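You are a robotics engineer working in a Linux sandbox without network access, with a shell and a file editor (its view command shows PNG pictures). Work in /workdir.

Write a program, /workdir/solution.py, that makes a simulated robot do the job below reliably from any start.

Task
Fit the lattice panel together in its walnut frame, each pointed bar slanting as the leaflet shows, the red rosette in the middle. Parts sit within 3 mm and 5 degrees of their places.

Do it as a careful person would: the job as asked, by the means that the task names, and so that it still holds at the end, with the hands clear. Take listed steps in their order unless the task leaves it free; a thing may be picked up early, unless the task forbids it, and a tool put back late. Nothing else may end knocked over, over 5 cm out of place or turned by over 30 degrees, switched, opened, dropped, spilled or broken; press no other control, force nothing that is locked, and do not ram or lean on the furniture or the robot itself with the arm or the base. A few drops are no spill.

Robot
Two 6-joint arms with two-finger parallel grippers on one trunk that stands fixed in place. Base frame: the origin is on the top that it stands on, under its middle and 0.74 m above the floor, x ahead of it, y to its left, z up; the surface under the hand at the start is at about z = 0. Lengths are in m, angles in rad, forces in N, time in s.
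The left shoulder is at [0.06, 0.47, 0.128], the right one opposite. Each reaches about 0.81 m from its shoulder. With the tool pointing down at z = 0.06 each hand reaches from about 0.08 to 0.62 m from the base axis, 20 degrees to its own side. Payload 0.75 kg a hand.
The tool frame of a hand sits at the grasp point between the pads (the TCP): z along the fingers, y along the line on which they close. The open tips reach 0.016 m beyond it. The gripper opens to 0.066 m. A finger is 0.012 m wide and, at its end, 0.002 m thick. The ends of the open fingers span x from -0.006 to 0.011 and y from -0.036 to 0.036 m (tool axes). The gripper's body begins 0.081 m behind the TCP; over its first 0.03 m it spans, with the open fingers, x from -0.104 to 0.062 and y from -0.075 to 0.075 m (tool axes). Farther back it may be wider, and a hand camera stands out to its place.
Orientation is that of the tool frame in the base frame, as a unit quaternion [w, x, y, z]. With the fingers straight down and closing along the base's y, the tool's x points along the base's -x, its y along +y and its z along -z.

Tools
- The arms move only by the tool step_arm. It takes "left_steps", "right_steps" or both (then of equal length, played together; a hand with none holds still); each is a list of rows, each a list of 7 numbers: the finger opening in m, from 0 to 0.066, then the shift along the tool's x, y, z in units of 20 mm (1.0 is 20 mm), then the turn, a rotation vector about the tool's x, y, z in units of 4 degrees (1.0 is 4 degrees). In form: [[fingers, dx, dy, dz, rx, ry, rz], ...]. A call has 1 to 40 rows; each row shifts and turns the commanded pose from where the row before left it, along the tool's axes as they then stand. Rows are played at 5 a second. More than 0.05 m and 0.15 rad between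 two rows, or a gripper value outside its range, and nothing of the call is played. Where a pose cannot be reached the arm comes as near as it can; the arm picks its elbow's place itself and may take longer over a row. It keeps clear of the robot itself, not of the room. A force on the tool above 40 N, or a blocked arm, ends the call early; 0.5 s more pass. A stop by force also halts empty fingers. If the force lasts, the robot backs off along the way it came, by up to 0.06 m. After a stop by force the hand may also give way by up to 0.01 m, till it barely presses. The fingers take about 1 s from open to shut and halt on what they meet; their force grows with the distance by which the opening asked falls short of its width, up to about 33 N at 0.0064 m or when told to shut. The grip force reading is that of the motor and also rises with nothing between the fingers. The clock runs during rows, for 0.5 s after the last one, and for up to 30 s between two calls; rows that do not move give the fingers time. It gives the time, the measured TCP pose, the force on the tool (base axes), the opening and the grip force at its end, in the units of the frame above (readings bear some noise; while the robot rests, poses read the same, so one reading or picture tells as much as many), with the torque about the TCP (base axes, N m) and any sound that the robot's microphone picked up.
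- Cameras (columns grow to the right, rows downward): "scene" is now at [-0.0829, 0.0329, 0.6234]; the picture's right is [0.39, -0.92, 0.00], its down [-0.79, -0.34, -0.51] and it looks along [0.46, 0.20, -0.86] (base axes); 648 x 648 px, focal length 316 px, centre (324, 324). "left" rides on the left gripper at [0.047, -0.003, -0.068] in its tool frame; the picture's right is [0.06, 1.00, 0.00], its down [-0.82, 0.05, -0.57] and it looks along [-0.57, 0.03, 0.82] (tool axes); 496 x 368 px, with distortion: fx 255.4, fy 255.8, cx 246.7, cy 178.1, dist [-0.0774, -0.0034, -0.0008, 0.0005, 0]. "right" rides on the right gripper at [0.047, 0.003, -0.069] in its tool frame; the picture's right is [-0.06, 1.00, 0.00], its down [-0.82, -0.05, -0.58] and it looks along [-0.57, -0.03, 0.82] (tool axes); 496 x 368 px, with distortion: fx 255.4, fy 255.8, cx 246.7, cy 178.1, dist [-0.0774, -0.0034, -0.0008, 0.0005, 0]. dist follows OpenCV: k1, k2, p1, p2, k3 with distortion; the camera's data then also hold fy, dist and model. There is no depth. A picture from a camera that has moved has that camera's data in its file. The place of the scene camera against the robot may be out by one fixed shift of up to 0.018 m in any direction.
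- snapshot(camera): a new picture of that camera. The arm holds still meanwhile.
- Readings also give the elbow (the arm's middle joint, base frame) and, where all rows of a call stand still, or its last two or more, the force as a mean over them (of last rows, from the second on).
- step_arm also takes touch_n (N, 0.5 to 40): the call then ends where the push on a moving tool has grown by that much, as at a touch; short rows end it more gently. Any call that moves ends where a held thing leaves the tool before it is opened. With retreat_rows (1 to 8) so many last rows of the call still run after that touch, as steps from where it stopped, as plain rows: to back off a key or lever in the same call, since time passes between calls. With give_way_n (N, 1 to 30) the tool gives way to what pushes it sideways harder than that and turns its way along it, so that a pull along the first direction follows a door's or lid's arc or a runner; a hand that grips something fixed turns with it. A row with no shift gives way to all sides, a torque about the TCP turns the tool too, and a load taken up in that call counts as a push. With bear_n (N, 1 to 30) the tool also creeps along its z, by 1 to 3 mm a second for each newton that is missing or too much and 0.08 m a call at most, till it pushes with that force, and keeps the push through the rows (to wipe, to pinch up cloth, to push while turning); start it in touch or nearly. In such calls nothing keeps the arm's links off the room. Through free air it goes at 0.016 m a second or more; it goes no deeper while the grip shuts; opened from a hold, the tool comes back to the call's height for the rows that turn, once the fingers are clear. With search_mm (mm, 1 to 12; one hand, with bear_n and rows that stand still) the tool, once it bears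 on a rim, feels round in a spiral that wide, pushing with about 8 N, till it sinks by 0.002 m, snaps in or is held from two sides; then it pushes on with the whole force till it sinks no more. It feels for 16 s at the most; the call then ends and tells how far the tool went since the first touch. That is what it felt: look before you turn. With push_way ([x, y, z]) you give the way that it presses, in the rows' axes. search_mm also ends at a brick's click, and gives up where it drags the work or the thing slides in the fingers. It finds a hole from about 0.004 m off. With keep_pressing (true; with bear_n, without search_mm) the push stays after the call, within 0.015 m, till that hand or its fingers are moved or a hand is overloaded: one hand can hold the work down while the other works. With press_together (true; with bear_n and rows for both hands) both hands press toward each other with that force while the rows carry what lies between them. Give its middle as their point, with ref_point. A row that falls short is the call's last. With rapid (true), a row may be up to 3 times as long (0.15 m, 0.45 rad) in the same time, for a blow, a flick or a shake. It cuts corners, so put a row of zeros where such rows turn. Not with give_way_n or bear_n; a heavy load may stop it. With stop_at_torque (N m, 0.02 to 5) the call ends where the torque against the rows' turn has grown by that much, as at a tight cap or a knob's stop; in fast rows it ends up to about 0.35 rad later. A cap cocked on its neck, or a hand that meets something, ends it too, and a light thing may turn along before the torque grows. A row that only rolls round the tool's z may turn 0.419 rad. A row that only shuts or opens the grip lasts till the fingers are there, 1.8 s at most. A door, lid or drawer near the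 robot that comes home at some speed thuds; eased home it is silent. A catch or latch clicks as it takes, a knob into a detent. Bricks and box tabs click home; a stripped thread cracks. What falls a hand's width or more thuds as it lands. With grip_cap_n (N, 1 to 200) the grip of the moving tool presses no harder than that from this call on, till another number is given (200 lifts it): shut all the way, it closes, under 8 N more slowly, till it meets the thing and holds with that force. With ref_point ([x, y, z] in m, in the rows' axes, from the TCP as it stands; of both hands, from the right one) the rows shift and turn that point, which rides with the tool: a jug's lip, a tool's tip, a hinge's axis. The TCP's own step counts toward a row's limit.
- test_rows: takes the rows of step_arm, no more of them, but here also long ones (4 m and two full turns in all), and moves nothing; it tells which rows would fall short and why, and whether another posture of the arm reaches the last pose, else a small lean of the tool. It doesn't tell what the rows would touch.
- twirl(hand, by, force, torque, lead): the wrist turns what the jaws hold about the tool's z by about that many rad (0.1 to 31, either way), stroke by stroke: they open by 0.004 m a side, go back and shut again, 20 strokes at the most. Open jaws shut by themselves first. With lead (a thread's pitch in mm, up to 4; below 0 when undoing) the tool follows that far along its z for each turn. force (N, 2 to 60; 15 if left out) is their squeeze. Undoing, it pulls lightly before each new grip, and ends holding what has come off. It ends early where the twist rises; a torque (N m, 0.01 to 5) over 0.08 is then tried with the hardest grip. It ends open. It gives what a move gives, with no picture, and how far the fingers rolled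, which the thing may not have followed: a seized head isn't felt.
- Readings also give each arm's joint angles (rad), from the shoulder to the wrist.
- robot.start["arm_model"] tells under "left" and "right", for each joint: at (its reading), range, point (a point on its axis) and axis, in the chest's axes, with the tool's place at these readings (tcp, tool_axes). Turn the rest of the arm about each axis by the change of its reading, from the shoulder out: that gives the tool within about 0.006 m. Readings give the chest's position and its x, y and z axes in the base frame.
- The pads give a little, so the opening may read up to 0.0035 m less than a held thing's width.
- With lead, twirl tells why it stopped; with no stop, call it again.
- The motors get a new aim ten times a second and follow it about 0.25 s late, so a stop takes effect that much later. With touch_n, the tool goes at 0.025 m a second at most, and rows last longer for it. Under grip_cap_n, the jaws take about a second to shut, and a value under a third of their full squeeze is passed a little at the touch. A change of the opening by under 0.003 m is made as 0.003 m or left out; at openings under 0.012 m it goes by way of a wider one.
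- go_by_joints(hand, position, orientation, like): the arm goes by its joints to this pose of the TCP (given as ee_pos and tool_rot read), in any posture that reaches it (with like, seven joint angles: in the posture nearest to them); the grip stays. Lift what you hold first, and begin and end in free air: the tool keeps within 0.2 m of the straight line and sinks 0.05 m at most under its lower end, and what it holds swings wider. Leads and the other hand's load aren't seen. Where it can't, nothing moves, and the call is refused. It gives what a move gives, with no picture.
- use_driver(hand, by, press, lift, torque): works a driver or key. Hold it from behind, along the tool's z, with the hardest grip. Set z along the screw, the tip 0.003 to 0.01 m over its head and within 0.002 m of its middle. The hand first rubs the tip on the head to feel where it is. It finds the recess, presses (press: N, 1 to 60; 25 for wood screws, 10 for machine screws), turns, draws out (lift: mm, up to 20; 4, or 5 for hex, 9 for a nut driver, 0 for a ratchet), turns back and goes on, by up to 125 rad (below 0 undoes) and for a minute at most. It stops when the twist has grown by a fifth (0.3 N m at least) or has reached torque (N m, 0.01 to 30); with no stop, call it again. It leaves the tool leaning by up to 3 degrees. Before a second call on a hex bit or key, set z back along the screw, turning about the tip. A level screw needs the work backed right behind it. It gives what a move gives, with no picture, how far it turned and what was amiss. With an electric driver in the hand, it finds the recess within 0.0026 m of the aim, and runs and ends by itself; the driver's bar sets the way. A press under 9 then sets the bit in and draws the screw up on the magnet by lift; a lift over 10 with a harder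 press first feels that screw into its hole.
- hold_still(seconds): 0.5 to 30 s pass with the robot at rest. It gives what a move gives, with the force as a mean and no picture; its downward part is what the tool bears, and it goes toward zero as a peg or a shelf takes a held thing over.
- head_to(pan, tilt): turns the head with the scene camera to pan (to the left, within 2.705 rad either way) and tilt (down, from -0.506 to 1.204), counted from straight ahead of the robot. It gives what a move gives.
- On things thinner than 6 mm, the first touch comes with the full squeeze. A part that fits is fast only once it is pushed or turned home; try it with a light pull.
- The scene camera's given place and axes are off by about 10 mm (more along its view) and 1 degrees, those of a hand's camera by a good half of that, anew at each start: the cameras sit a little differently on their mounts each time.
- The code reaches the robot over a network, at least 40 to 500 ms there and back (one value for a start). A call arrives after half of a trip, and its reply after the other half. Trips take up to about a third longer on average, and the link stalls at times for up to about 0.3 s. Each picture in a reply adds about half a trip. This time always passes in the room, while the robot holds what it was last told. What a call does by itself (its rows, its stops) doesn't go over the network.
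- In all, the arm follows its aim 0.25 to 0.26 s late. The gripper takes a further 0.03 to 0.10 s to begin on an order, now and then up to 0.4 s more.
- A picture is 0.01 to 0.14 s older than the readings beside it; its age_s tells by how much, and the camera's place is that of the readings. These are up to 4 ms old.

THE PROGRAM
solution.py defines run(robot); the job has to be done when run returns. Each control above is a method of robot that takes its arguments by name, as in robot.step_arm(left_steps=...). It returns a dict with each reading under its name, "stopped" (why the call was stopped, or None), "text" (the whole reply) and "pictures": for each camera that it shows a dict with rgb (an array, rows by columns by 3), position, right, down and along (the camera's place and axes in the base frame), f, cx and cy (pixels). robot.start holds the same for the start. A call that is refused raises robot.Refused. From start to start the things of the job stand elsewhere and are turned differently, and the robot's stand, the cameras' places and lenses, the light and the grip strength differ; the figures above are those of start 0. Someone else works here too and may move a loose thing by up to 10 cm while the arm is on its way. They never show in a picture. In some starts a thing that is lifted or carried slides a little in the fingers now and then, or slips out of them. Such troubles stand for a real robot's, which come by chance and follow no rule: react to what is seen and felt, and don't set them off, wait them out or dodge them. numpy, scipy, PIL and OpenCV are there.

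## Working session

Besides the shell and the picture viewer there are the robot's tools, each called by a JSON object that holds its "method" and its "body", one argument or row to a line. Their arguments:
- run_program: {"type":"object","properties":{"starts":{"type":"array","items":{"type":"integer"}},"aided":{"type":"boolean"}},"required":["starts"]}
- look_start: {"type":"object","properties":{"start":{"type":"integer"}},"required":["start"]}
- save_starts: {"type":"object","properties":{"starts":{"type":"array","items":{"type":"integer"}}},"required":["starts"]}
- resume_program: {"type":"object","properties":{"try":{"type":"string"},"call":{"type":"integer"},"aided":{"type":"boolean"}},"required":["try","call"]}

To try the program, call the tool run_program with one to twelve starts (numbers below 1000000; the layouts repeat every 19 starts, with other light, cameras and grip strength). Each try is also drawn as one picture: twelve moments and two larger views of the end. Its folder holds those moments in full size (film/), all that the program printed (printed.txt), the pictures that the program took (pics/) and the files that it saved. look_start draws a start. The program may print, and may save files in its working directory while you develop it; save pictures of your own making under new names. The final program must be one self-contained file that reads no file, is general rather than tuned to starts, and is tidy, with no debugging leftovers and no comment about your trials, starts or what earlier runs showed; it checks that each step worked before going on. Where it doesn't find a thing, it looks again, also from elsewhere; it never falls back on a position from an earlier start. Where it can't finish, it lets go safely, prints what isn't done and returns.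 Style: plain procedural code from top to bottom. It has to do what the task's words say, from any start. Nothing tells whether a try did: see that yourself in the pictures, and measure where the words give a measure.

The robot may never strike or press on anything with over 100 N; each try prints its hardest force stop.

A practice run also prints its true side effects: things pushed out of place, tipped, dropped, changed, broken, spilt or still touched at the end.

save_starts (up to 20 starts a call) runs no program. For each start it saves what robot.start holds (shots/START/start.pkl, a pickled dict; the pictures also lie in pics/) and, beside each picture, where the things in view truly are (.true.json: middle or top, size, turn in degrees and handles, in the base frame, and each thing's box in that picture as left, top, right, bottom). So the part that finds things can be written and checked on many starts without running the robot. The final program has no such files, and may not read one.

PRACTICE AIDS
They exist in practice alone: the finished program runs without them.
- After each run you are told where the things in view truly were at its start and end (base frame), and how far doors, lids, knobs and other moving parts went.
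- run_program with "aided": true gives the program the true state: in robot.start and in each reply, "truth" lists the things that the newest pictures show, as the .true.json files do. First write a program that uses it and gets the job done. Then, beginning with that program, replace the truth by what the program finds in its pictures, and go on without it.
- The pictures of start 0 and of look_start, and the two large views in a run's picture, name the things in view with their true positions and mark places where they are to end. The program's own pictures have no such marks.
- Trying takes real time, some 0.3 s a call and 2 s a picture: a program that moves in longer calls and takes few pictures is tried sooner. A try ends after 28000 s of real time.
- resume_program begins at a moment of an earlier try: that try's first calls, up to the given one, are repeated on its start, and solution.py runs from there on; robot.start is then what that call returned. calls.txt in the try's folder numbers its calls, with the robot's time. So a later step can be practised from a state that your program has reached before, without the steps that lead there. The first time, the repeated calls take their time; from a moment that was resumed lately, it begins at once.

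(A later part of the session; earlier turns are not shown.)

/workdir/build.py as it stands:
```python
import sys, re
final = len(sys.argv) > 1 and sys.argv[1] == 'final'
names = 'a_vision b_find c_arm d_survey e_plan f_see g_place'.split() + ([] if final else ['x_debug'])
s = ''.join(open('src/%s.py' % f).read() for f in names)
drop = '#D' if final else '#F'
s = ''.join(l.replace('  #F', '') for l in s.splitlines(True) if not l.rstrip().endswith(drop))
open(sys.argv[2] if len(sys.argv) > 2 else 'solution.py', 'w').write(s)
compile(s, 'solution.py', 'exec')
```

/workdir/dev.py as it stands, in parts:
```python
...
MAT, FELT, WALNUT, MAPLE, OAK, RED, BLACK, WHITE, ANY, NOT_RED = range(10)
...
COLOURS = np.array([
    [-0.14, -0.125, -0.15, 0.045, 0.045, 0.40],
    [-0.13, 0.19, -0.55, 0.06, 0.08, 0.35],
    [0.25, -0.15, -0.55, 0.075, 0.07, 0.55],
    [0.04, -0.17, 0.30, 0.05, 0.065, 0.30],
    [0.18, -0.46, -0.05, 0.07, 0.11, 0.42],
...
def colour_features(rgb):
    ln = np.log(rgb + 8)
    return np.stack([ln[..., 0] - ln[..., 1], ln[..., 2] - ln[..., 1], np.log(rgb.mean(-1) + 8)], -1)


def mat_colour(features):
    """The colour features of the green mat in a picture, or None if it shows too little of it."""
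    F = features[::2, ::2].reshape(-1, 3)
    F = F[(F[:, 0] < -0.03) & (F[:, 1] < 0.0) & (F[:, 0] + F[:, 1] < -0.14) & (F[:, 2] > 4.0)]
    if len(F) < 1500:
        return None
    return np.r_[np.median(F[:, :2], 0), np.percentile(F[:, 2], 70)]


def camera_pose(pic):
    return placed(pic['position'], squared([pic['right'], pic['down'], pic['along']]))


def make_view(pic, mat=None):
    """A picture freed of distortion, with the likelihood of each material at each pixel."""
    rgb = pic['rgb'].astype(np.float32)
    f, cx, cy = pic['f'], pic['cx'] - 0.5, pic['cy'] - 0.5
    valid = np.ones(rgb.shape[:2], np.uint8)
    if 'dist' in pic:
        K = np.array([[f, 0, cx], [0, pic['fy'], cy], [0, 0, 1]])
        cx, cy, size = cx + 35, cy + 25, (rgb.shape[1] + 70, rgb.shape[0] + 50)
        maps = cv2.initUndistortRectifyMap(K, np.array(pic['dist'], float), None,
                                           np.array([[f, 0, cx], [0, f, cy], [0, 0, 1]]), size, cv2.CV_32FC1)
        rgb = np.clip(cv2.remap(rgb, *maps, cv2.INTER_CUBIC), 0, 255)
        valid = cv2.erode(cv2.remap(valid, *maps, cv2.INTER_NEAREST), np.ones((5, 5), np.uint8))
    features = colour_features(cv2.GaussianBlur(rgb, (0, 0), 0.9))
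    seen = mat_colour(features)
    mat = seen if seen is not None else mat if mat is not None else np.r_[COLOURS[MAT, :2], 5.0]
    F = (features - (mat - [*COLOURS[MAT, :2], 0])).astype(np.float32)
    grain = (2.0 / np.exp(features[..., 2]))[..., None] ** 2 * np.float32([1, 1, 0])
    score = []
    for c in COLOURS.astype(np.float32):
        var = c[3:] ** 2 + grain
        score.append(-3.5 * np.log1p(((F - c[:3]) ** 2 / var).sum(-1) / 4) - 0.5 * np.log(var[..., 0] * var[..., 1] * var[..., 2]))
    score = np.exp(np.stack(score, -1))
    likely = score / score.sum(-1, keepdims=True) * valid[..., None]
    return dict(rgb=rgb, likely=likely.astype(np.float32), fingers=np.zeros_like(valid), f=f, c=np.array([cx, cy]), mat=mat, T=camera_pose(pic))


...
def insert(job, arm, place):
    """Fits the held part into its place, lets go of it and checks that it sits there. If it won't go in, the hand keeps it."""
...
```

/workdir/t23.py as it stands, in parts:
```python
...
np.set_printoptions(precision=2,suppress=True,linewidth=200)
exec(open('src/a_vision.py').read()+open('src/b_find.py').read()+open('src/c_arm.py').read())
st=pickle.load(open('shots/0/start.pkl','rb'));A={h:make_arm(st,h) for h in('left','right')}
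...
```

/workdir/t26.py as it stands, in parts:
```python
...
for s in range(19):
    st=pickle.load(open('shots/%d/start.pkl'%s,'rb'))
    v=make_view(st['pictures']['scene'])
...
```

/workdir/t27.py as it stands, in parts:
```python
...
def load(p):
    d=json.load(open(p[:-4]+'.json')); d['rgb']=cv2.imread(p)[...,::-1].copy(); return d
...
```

View /workdir/v/m.png

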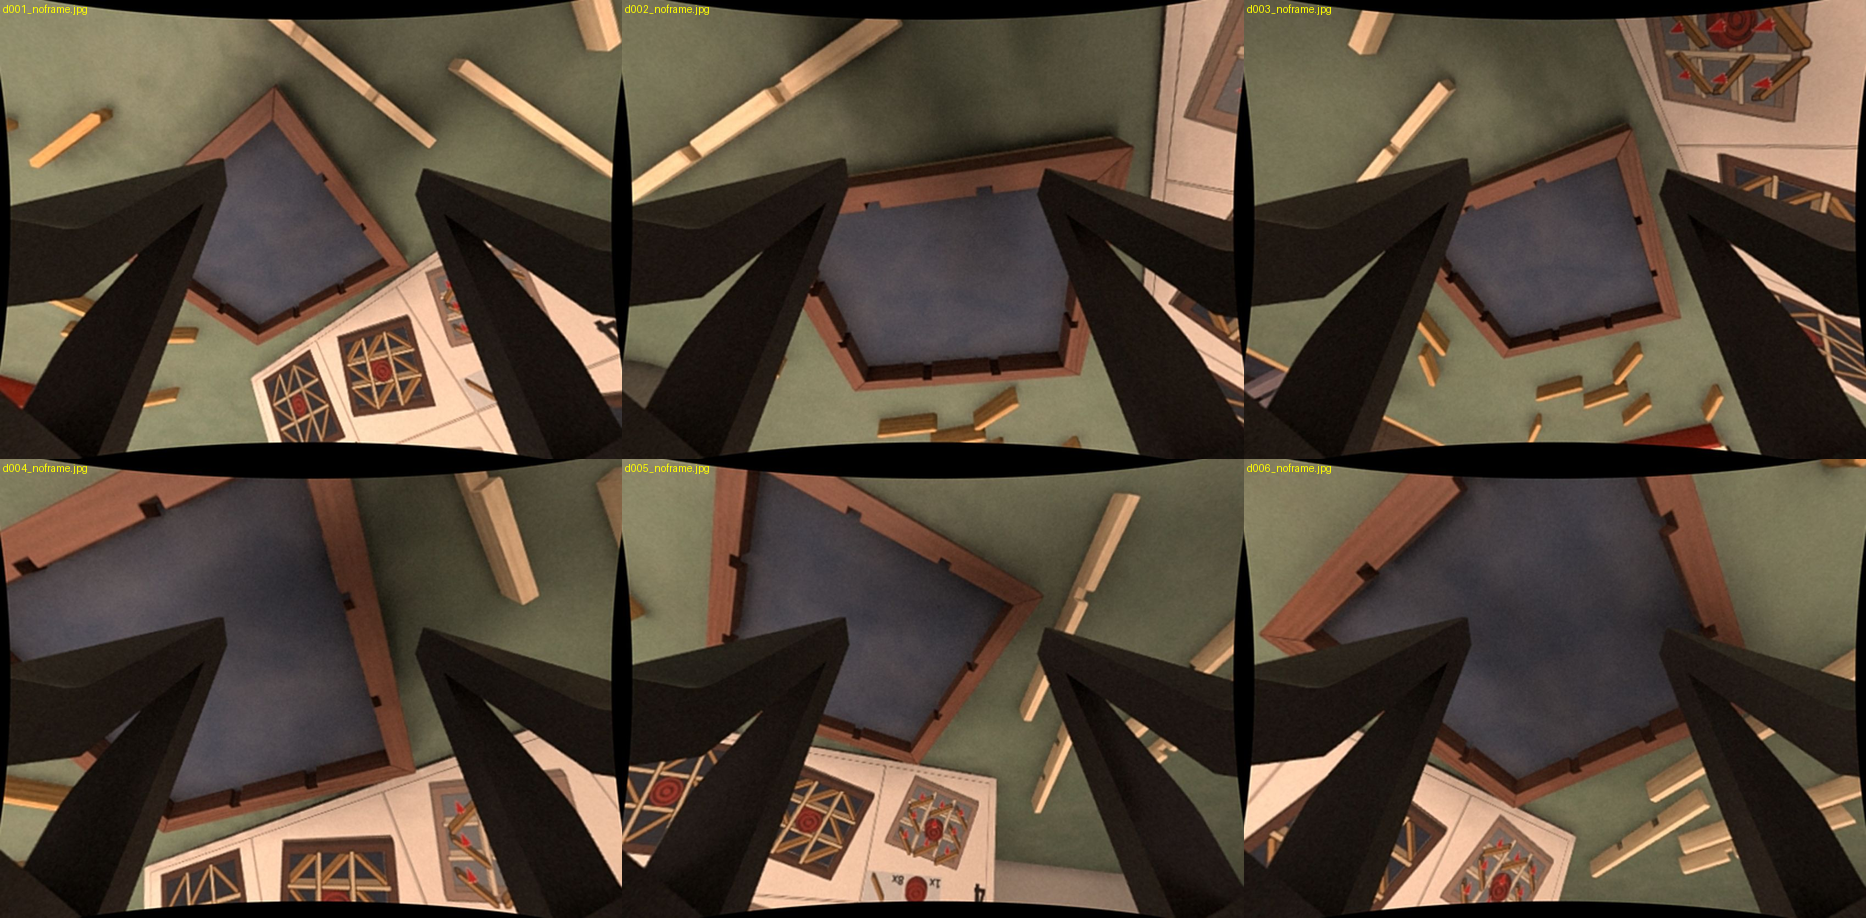

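View /workdir/runs/017_start206/film.png

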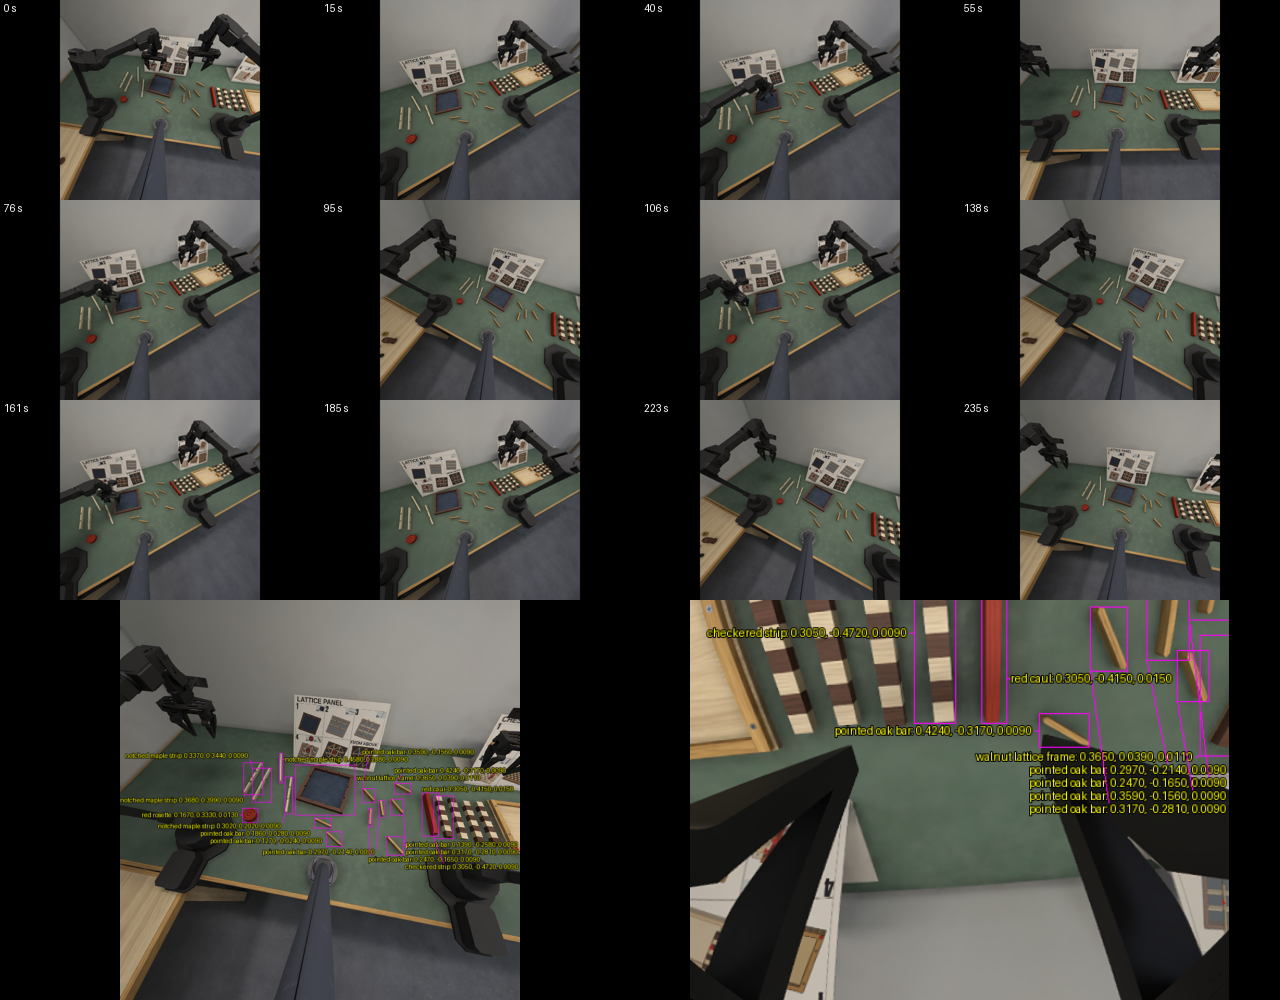

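```bash
cd /workdir; cat > t40.py <<'EOF'
import pickle, numpy as np, sys
sys.argv=['x']
from dev import *
np.set_printoptions(precision=3, suppress=True)
start, LOG_, job = pickle.load(open('runs/017_start206/log.pkl','rb'))
n=0
for name,kw,r in LOG_:
    if name=='snapshot':
        cam=kw['camera']; pic=r['pictures'][cam]
        F=colour_features(cv2.GaussianBlur(pic['rgb'].astype(np.float32),(0,0),0.9))
        print(cam, mat_colour(F), F[5:30,5:30].reshape(-1,3).mean(0))
        n+=1
        if n>14:break
EOF
python3 build.py dbg dev.py; python3 t40.py; ls shots | wc -l; ls shots
```

```text
scene [-0.164 -0.144  4.626] [-0.027 -0.026  4.888]
scene [-0.165 -0.143  4.604] [-0.022 -0.041  4.779]
scene [-0.164 -0.143  4.605] [-0.019 -0.041  5.036]
left None [ 0.023 -0.258  4.93 ]
left None [ 0.035 -0.254  4.758]
left None [ 0.036 -0.261  4.575]
left None [ 0.035 -0.256  4.823]
left None [ 0.036 -0.254  4.904]
left None [ 0.055 -0.256  4.833]
left None [ 0.024 -0.261  4.76 ]
scene [-0.164 -0.144  4.612] [-0.027 -0.027  4.872]
scene [-0.165 -0.143  4.604] [-0.022 -0.041  4.782]
scene [-0.164 -0.143  4.605] [-0.019 -0.042  5.037]
left None [ 0.022 -0.259  4.874]
left None [ 0.033 -0.254  4.809]
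19
0
1
10
11
12
13
14
15
16
17
18
2
3
4
5
6
7
8
9
```

{"method": "save_starts", "body": {
  "starts": [300,301,302,303,304,305,306,307,308,309,310,311,312,313,314,315,316,317,318,319]
}}

```text
shots/300: start.pkl, pics/000_scene.true.json, pics/000_right.true.json, pics/000_left.true.json
shots/301: start.pkl, pics/000_scene.true.json, pics/000_right.true.json, pics/000_left.true.json
shots/302: start.pkl, pics/000_scene.true.json, pics/000_right.true.json, pics/000_left.true.json
shots/303: start.pkl, pics/000_scene.true.json, pics/000_right.true.json, pics/000_left.true.json
shots/304: start.pkl, pics/000_scene.true.json, pics/000_right.true.json, pics/000_left.true.json
shots/305: start.pkl, pics/000_scene.true.json, pics/000_right.true.json, pics/000_left.true.json
shots/306: start.pkl, pics/000_scene.true.json, pics/000_right.true.json, pics/000_left.true.json
shots/307: start.pkl, pics/000_scene.true.json, pics/000_right.true.json, pics/000_left.true.json
shots/308: start.pkl, pics/000_scene.true.json, pics/000_right.true.json, pics/000_left.true.json
shots/309: start.pkl, pics/000_scene.true.json, pics/000_right.true.json, pics/000_left.true.json
shots/310: start.pkl, pics/000_scene.true.json, pics/000_right.true.json, pics/000_left.true.json
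shots/311: start.pkl, pics/000_scene.true.json, pics/000_right.true.json, pics/000_left.true.json
shots/312: start.pkl, pics/000_scene.true.json, pics/000_right.true.json, pics/000_left.true.json
shots/313: start.pkl, pics/000_scene.true.json, pics/000_right.true.json, pics/000_left.true.json
shots/314: start.pkl, pics/000_scene.true.json, pics/000_right.true.json, pics/000_left.true.json
shots/315: start.pkl, pics/000_scene.true.json, pics/000_right.true.json, pics/000_left.true.json
shots/316: start.pkl, pics/000_scene.true.json, pics/000_right.true.json, pics/000_left.true.json
shots/317: start.pkl, pics/000_scene.true.json, pics/000_right.true.json, pics/000_left.true.json
shots/318: start.pkl, pics/000_scene.true.json, pics/000_right.true.json, pics/000_left.true.json
shots/319: start.pkl, pics/000_scene.true.json, pics/000_right.true.json, pics/000_left.true.json
```

{"method": "save_starts", "body": {
  "starts": [320,321,322,323,324,325,326,327,328,329,330,331,332,333,334,335,336,337,338,339]
}}

```text
shots/320: start.pkl, pics/000_scene.true.json, pics/000_right.true.json, pics/000_left.true.json
shots/321: start.pkl, pics/000_scene.true.json, pics/000_right.true.json, pics/000_left.true.json
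shots/322: start.pkl, pics/000_scene.true.json, pics/000_right.true.json, pics/000_left.true.json
shots/323: start.pkl, pics/000_scene.true.json, pics/000_right.true.json, pics/000_left.true.json
shots/324: start.pkl, pics/000_scene.true.json, pics/000_right.true.json, pics/000_left.true.json
shots/325: start.pkl, pics/000_scene.true.json, pics/000_right.true.json, pics/000_left.true.json
shots/326: start.pkl, pics/000_scene.true.json, pics/000_right.true.json, pics/000_left.true.json
shots/327: start.pkl, pics/000_scene.true.json, pics/000_right.true.json, pics/000_left.true.json
shots/328: start.pkl, pics/000_scene.true.json, pics/000_right.true.json, pics/000_left.true.json
shots/329: start.pkl, pics/000_scene.true.json, pics/000_right.true.json, pics/000_left.true.json
shots/330: start.pkl, pics/000_scene.true.json, pics/000_right.true.json, pics/000_left.true.json
shots/331: start.pkl, pics/000_scene.true.json, pics/000_right.true.json, pics/000_left.true.json
shots/332: start.pkl, pics/000_scene.true.json, pics/000_right.true.json, pics/000_left.true.json
shots/333: start.pkl, pics/000_scene.true.json, pics/000_right.true.json, pics/000_left.true.json
shots/334: start.pkl, pics/000_scene.true.json, pics/000_right.true.json, pics/000_left.true.json
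shots/335: start.pkl, pics/000_scene.true.json, pics/000_right.true.json, pics/000_left.true.json
shots/336: start.pkl, pics/000_scene.true.json, pics/000_right.true.json, pics/000_left.true.json
shots/337: start.pkl, pics/000_scene.true.json, pics/000_right.true.json, pics/000_left.true.json
shots/338: start.pkl, pics/000_scene.true.json, pics/000_right.true.json, pics/000_left.true.json
shots/339: start.pkl, pics/000_scene.true.json, pics/000_right.true.json, pics/000_left.true.json
```

{"method": "save_starts", "body": {
  "starts": [340,341,342,343,344,345,346,347,348,349,350,351,352,353,354,355,356,357,358,359]
}}

```text
shots/340: start.pkl, pics/000_scene.true.json, pics/000_right.true.json, pics/000_left.true.json
shots/341: start.pkl, pics/000_scene.true.json, pics/000_right.true.json, pics/000_left.true.json
shots/342: start.pkl, pics/000_scene.true.json, pics/000_right.true.json, pics/000_left.true.json
shots/343: start.pkl, pics/000_scene.true.json, pics/000_right.true.json, pics/000_left.true.json
shots/344: start.pkl, pics/000_scene.true.json, pics/000_right.true.json, pics/000_left.true.json
shots/345: start.pkl, pics/000_scene.true.json, pics/000_right.true.json, pics/000_left.true.json
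shots/346: start.pkl, pics/000_scene.true.json, pics/000_right.true.json, pics/000_left.true.json
shots/347: start.pkl, pics/000_scene.true.json, pics/000_right.true.json, pics/000_left.true.json
shots/348: start.pkl, pics/000_scene.true.json, pics/000_right.true.json, pics/000_left.true.json
shots/349: start.pkl, pics/000_scene.true.json, pics/000_right.true.json, pics/000_left.true.json
shots/350: start.pkl, pics/000_scene.true.json, pics/000_right.true.json, pics/000_left.true.json
shots/351: start.pkl, pics/000_scene.true.json, pics/000_right.true.json, pics/000_left.true.json
shots/352: start.pkl, pics/000_scene.true.json, pics/000_right.true.json, pics/000_left.true.json
shots/353: start.pkl, pics/000_scene.true.json, pics/000_right.true.json, pics/000_left.true.json
shots/354: start.pkl, pics/000_scene.true.json, pics/000_right.true.json, pics/000_left.true.json
shots/355: start.pkl, pics/000_scene.true.json, pics/000_right.true.json, pics/000_left.true.json
shots/356: start.pkl, pics/000_scene.true.json, pics/000_right.true.json, pics/000_left.true.json
shots/357: start.pkl, pics/000_scene.true.json, pics/000_right.true.json, pics/000_left.true.json
shots/358: start.pkl, pics/000_scene.true.json, pics/000_right.true.json, pics/000_left.true.json
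shots/359: start.pkl, pics/000_scene.true.json, pics/000_right.true.json, pics/000_left.true.json
```

```bash
cd /workdir; cat > t41.py <<'EOF'
import pickle, numpy as np, sys, glob
from dev import *
np.set_printoptions(precision=3, suppress=True)
def peak(F):
    F = F[::2, ::2].reshape(-1, 3)
    F = F[F[:,2]>3.9]
    H = np.histogram2d(F[:,0],F[:,1],bins=120,range=[[-.6,.6],[-.6,.6]])[0].astype(np.float32)
    H = cv2.GaussianBlur(H,(0,0),2)
    c=np.arange(120)*.01-.595
    S=c[:,None]+c[None]
    k=np.unravel_index((H*(S<-0.15)).argmax(),H.shape)
    return c[k[0]],c[k[1]],H[k]/H.max()
rows=[]
ims={c:[] for c in ('scene','left','right')}
for d in sorted(glob.glob('shots/*'),key=lambda s:int(s.split('/')[1])):
    st=pickle.load(open(d+'/start.pkl','rb'))
    out=[]
    for cam in ('scene','left','right'):
        rgb=st['pictures'][cam]['rgb'].astype(np.float32)
        F=colour_features(cv2.GaussianBlur(rgb,(0,0),0.9))
        m=mat_colour(F); p=peak(F)
        out.append('%s %6.2f %6.2f %.2f | %s'%(cam[0],*p,'None' if m is None else '%5.2f %5.2f %.1f'%tuple(m)))
        rows.append((int(d.split('/')[1]),cam,*p,rgb.mean(), (rgb>=254).any(-1).mean()))
    #print(d,*out,sep='   ')
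A=np.array([r[2:] for r in rows])
print('F0',np.percentile(A[:,0],[0,2,10,50,90,98,100]));print('F1',np.percentile(A[:,1],[0,2,10,50,90,98,100]));print('sum',np.percentile(A[:,0]+A[:,1],[0,2,10,50,90,98,100]))
print('mean',np.percentile(A[:,3],[0,2,10,50,90,98,100]),'sat',np.percentile(A[:,4],[0,2,10,50,90,98,100]))
sel=[]
for key in (A[:,0],-A[:,0],A[:,1],-A[:,1],A[:,0]+A[:,1],-A[:,0]-A[:,1],A[:,3],-A[:,3],-A[:,4]):
    for i in np.argsort(key)[:2]:
        if i not in sel: sel.append(i)
tiles=[]
for i in sel:
    print(rows[i])
    st=pickle.load(open('shots/%d/start.pkl'%rows[i][0],'rb'))
    im=cv2.resize(st['pictures'][rows[i][1]]['rgb'],(400,300)).copy()
    cv2.putText(im,'%d %s %.2f %.2f'%rows[i][:4],(3,15),0,0.5,(255,255,0),1)
    tiles.append(im)
while len(tiles)%4: tiles.append(np.zeros_like(tiles[0]))
cv2.imwrite('v/m.png',np.vstack([np.hstack(tiles[k:k+4]) for k in range(0,len(tiles),4)])[...,::-1])
EOF
python3 t41.py
```

```text
F0 [-0.335 -0.208 -0.185 -0.155 -0.115 -0.085 -0.025]
F1 [-0.205 -0.195 -0.175 -0.135 -0.105 -0.072 -0.035]
sum [-0.37 -0.34 -0.32 -0.29 -0.26 -0.23 -0.22]
mean [ 64.067  69.621  75.734  89.61  109.601 114.995 132.108] sat [0.    0.    0.    0.    0.007 0.058 0.093]
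(335, 'right', np.float64(-0.33499999999999996), np.float64(-0.03499999999999992), np.float32(1.0), np.float32(86.16606), np.float64(0.0))
(322, 'right', np.float64(-0.235), np.float64(-0.06499999999999995), np.float32(1.0), np.float32(89.62436), np.float64(0.0008382275596072931))
(335, 'scene', np.float64(-0.02499999999999991), np.float64(-0.20499999999999996), np.float32(1.0), np.float32(84.4397), np.float64(0.00016670477061423564))
(311, 'left', np.float64(-0.07499999999999996), np.float64(-0.15499999999999997), np.float32(1.0), np.float32(89.48992), np.float64(0.0))
(8, 'scene', np.float64(-0.13499999999999995), np.float64(-0.20499999999999996), np.float32(0.82936823), np.float32(95.739105), np.float64(0.0007096860234720317))
(8, 'left', np.float64(-0.11499999999999999), np.float64(-0.20499999999999996), np.float32(1.0), np.float32(102.85328), np.float64(0.03555618863955119))
(5, 'scene', np.float64(-0.19499999999999995), np.float64(-0.03499999999999992), np.float32(0.8139196), np.float32(93.55369), np.float64(2.381496723060509e-06))
(5, 'left', np.float64(-0.18499999999999994), np.float64(-0.03499999999999992), np.float32(1.0), np.float32(109.98431), np.float64(0.056221511220196356))
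(314, 'left', np.float64(-0.16499999999999998), np.float64(-0.18499999999999994), np.float32(1.0), np.float32(81.394936), np.float64(0.0))
(337, 'right', np.float64(-0.13499999999999995), np.float64(-0.08499999999999996), np.float32(1.0), np.float32(81.174934), np.float64(0.0006848264375876578))
(329, 'right', np.float64(-0.19499999999999995), np.float64(-0.12499999999999994), np.float32(1.0), np.float32(64.066765), np.float64(0.0))
(334, 'left', np.float64(-0.13499999999999995), np.float64(-0.13499999999999995), np.float32(1.0), np.float32(65.12768), np.float64(0.0))
(323, 'right', np.float64(-0.16499999999999998), np.float64(-0.11499999999999999), np.float32(1.0), np.float32(132.10837), np.float64(0.09347059081346423))
(308, 'scene', np.float64(-0.12499999999999994), np.float64(-0.18499999999999994), np.float32(1.0), np.float32(126.94414), np.float64(0.04093554717268709))
(16, 'left', np.float64(-0.14499999999999996), np.float64(-0.15499999999999997), np.float32(1.0), np.float32(112.15422), np.float64(0.08553756136044881))
```

View /workdir/v/m.png

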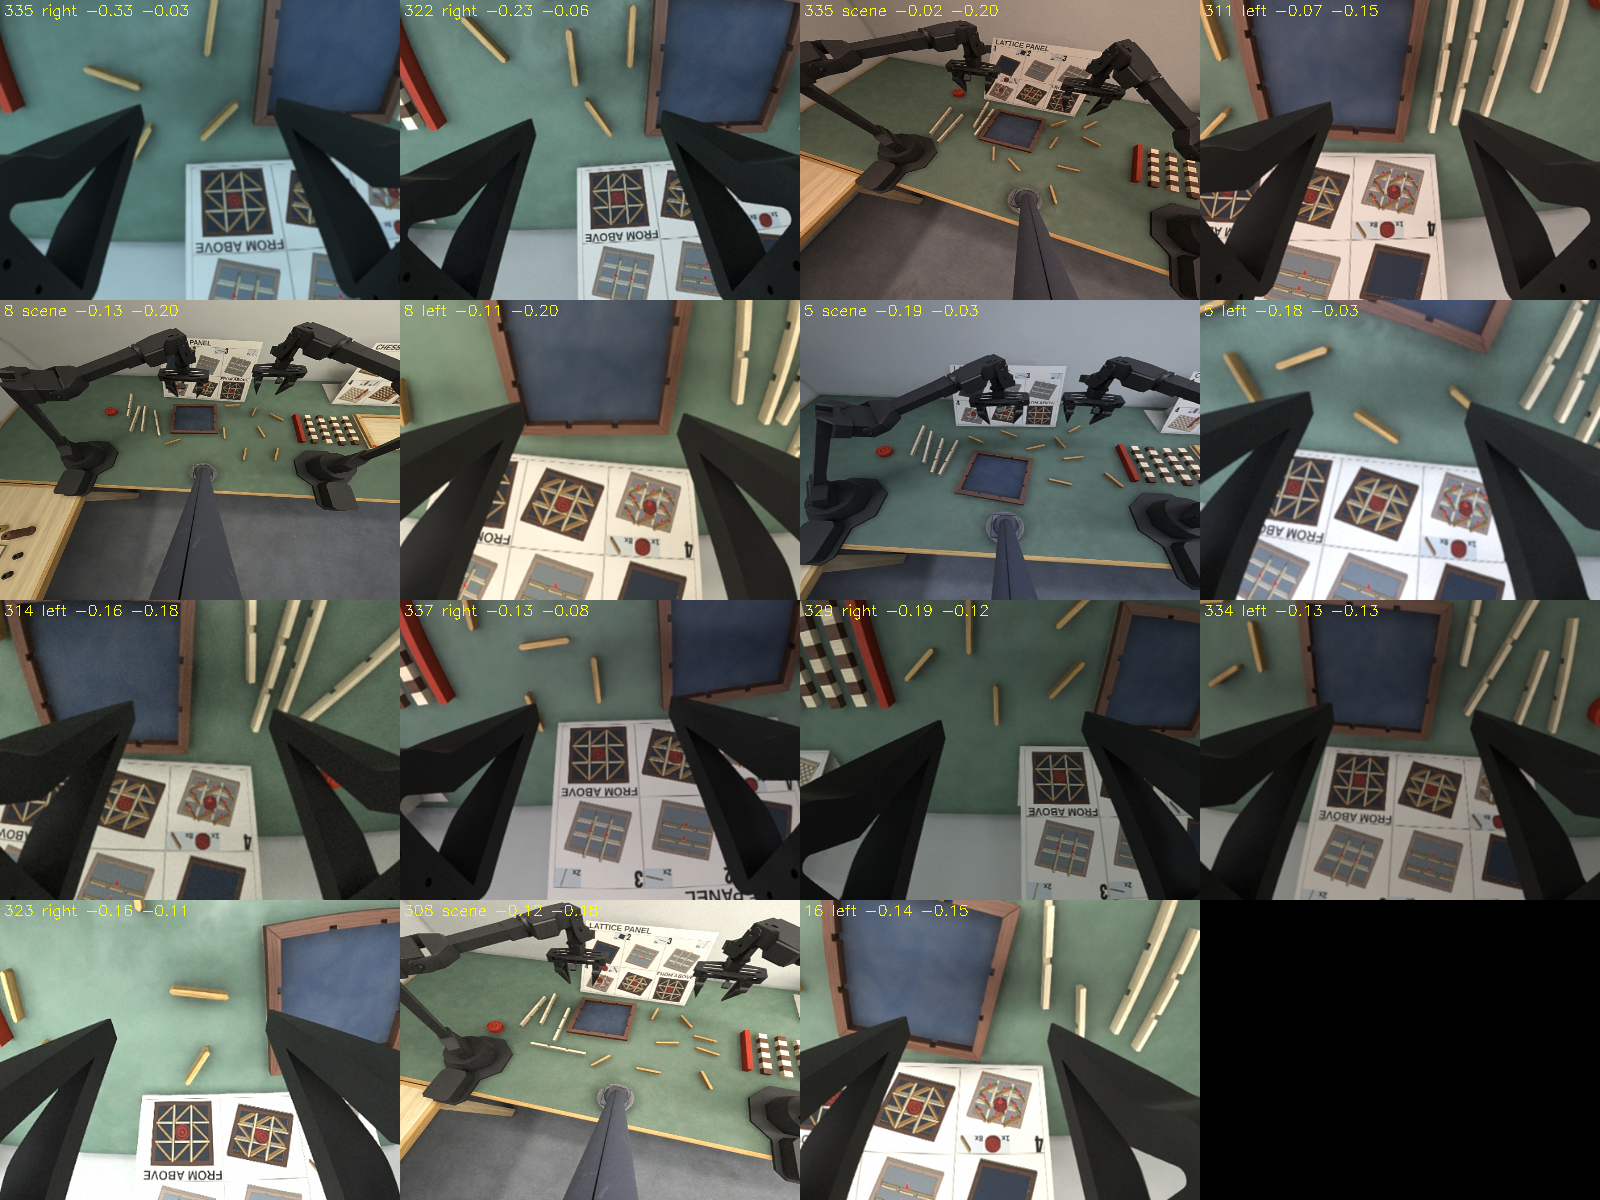

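```bash
cd /workdir; python3 - <<'EOF'
s=open('src/a_vision.py').read()
a=s.index('def mat_colour'); b=s.index('def camera_pose')
s=s[:a]+'''def mat_colour(features, known):
    """The colour features of the mat, the greenest large surface, under this camera's cast; the known ones if little of it shows."""
    F = features[::2, ::2].reshape(-1, 3)
    F = F[F[:, 2] > min(4.0, np.median(F[:, 2]))]
    if known is None:
        hues = np.arange(-0.6, 0.6, 0.01)
        counts = np.histogram2d(F[:, 0], F[:, 1], np.r_[hues, 0.6] - 0.005)[0]
        counts = cv2.GaussianBlur(counts, (0, 0), 2)
        best = np.argmax(counts * (counts > 0.05 * counts.max()) * np.exp(-20 * (hues[:, None] + hues)))
        known = np.r_[hues[best // len(hues)], hues[best % len(hues)], 5.0]
    for _ in range(3):
        alike = F[np.linalg.norm(F[:, :2] - known[:2], axis=1) < 0.09]
        if len(alike) > 1500:
            known = np.r_[np.median(alike[:, :2], 0), np.percentile(alike[:, 2], 70)]
    return known


'''+s[b:]
s=s.replace('''    seen = mat_colour(features)
    mat = seen if seen is not None else mat if mat is not None else np.r_[COLOURS[MAT, :2], 5.0]
''','''    mat = mat_colour(features, mat)
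''')
open('src/a_vision.py','w').write(s)
EOF
cp dev.py old/dev017.py; python3 build.py dbg dev.py
cat > t42.py <<'EOF'
import pickle, numpy as np, sys, glob
sys.path.insert(0,'old')
import dev, dev017
from dev import *
np.set_printoptions(precision=3, suppress=True)
worst=[]
for d in sorted(glob.glob('shots/*'),key=lambda s:int(s.split('/')[1])):
    st=pickle.load(open(d+'/start.pkl','rb'))
    for cam in ('scene','left','right'):
        rgb=st['pictures'][cam]['rgb'].astype(np.float32)
        F=colour_features(cv2.GaussianBlur(rgb,(0,0),0.9))
        a=dev017.mat_colour(F); b=mat_colour(F,None)
        diff=np.abs(a-b)*[1,1,0.2] if a is not None else np.ones(3)
        # extra casts
        for g in ((1.25,1,0.8),(0.8,1,1.25),(0.85,1,0.85),(1.15,1,1.15),(.6,.6,.6)):
            F2=colour_features(cv2.GaussianBlur(np.clip(rgb*np.float32(g),0,255),(0,0),0.9))
            c=mat_colour(F2,None)
            e=np.abs(c[:2]-b[:2]-0.92*np.log([g[0]/g[1],g[2]/g[1]])).max()
            if e>0.03: print('cast fail',d,cam,g,b,c)
        worst.append((diff.max(),d,cam,a,b))
for w in sorted(worst,key=lambda w:-w[0])[:8]: print(w)
for run in ('017_start206','017_start207'):
    start, LOG_, job = pickle.load(open('runs/%s/log.pkl'%run,'rb'))
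    known={}; out={}
    for name,kw,r in LOG_:
        if name=='snapshot':
            cam=kw['camera']; pic=r['pictures'][cam]
            F=colour_features(cv2.GaussianBlur(pic['rgb'].astype(np.float32),(0,0),0.9))
            known[cam]=mat_colour(F,known.get(cam)); o=dev017.mat_colour(F)
            out.setdefault(cam,[]).append(np.r_[known[cam],o if o is not None else [np.nan]*3])
    for cam in out:
        A=np.array(out[cam]); print(run,cam,len(A),np.nanmin(A,0),np.nanmax(A,0))
EOF
python3 t42.py 2>&1 | tail -40
```

```text
/workdir/t42.py:32: RuntimeWarning: All-NaN slice encountered
  A=np.array(out[cam]); print(run,cam,len(A),np.nanmin(A,0),np.nanmax(A,0))
(np.float64(0.012385129928588867), 'shots/335', 'scene', array([-0.038, -0.216,  4.569], dtype=float32), array([-0.026, -0.207,  4.605], dtype=float32))
(np.float64(0.0023282051086425783), 'shots/312', 'left', array([-0.161, -0.136,  4.643], dtype=float32), array([-0.162, -0.136,  4.654], dtype=float32))
(np.float64(0.001523733139038086), 'shots/311', 'left', array([-0.077, -0.157,  4.699], dtype=float32), array([-0.076, -0.157,  4.696], dtype=float32))
(np.float64(0.0014395713806152344), 'shots/335', 'right', array([-0.331, -0.033,  4.782], dtype=float32), array([-0.332, -0.033,  4.782], dtype=float32))
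(np.float64(0.0013585090637207031), 'shots/308', 'left', array([-0.137, -0.175,  4.785], dtype=float32), array([-0.138, -0.175,  4.787], dtype=float32))
(np.float64(0.001235198974609375), 'shots/300', 'left', array([-0.17 , -0.133,  4.659], dtype=float32), array([-0.17 , -0.132,  4.665], dtype=float32))
(np.float64(0.0011679649353027344), 'shots/353', 'left', array([-0.162, -0.146,  4.842], dtype=float32), array([-0.163, -0.146,  4.848], dtype=float32))
(np.float64(0.0011613845825195312), 'shots/338', 'left', array([-0.171, -0.109,  4.838], dtype=float32), array([-0.171, -0.108,  4.844], dtype=float32))
017_start206 scene 19 [-0.166 -0.144  4.604 -0.165 -0.144  4.603] [-0.164 -0.143  4.627 -0.164 -0.143  4.626]
017_start206 left 35 [ 0.036 -0.267  4.527    nan    nan    nan] [ 0.047 -0.252  4.92     nan    nan    nan]
017_start207 scene 19 [-0.184 -0.068  4.83  -0.184 -0.068  4.829] [-0.181 -0.066  4.873 -0.18  -0.066  4.873]
017_start207 left 133 [-0.18  -0.121  4.705 -0.179 -0.121  4.705] [-0.14  -0.079  5.286 -0.14  -0.079  5.286]
017_start207 right 126 [-0.184 -0.131  4.717 -0.184 -0.13   4.714] [-0.148 -0.106  5.228 -0.148 -0.106  5.228]
```

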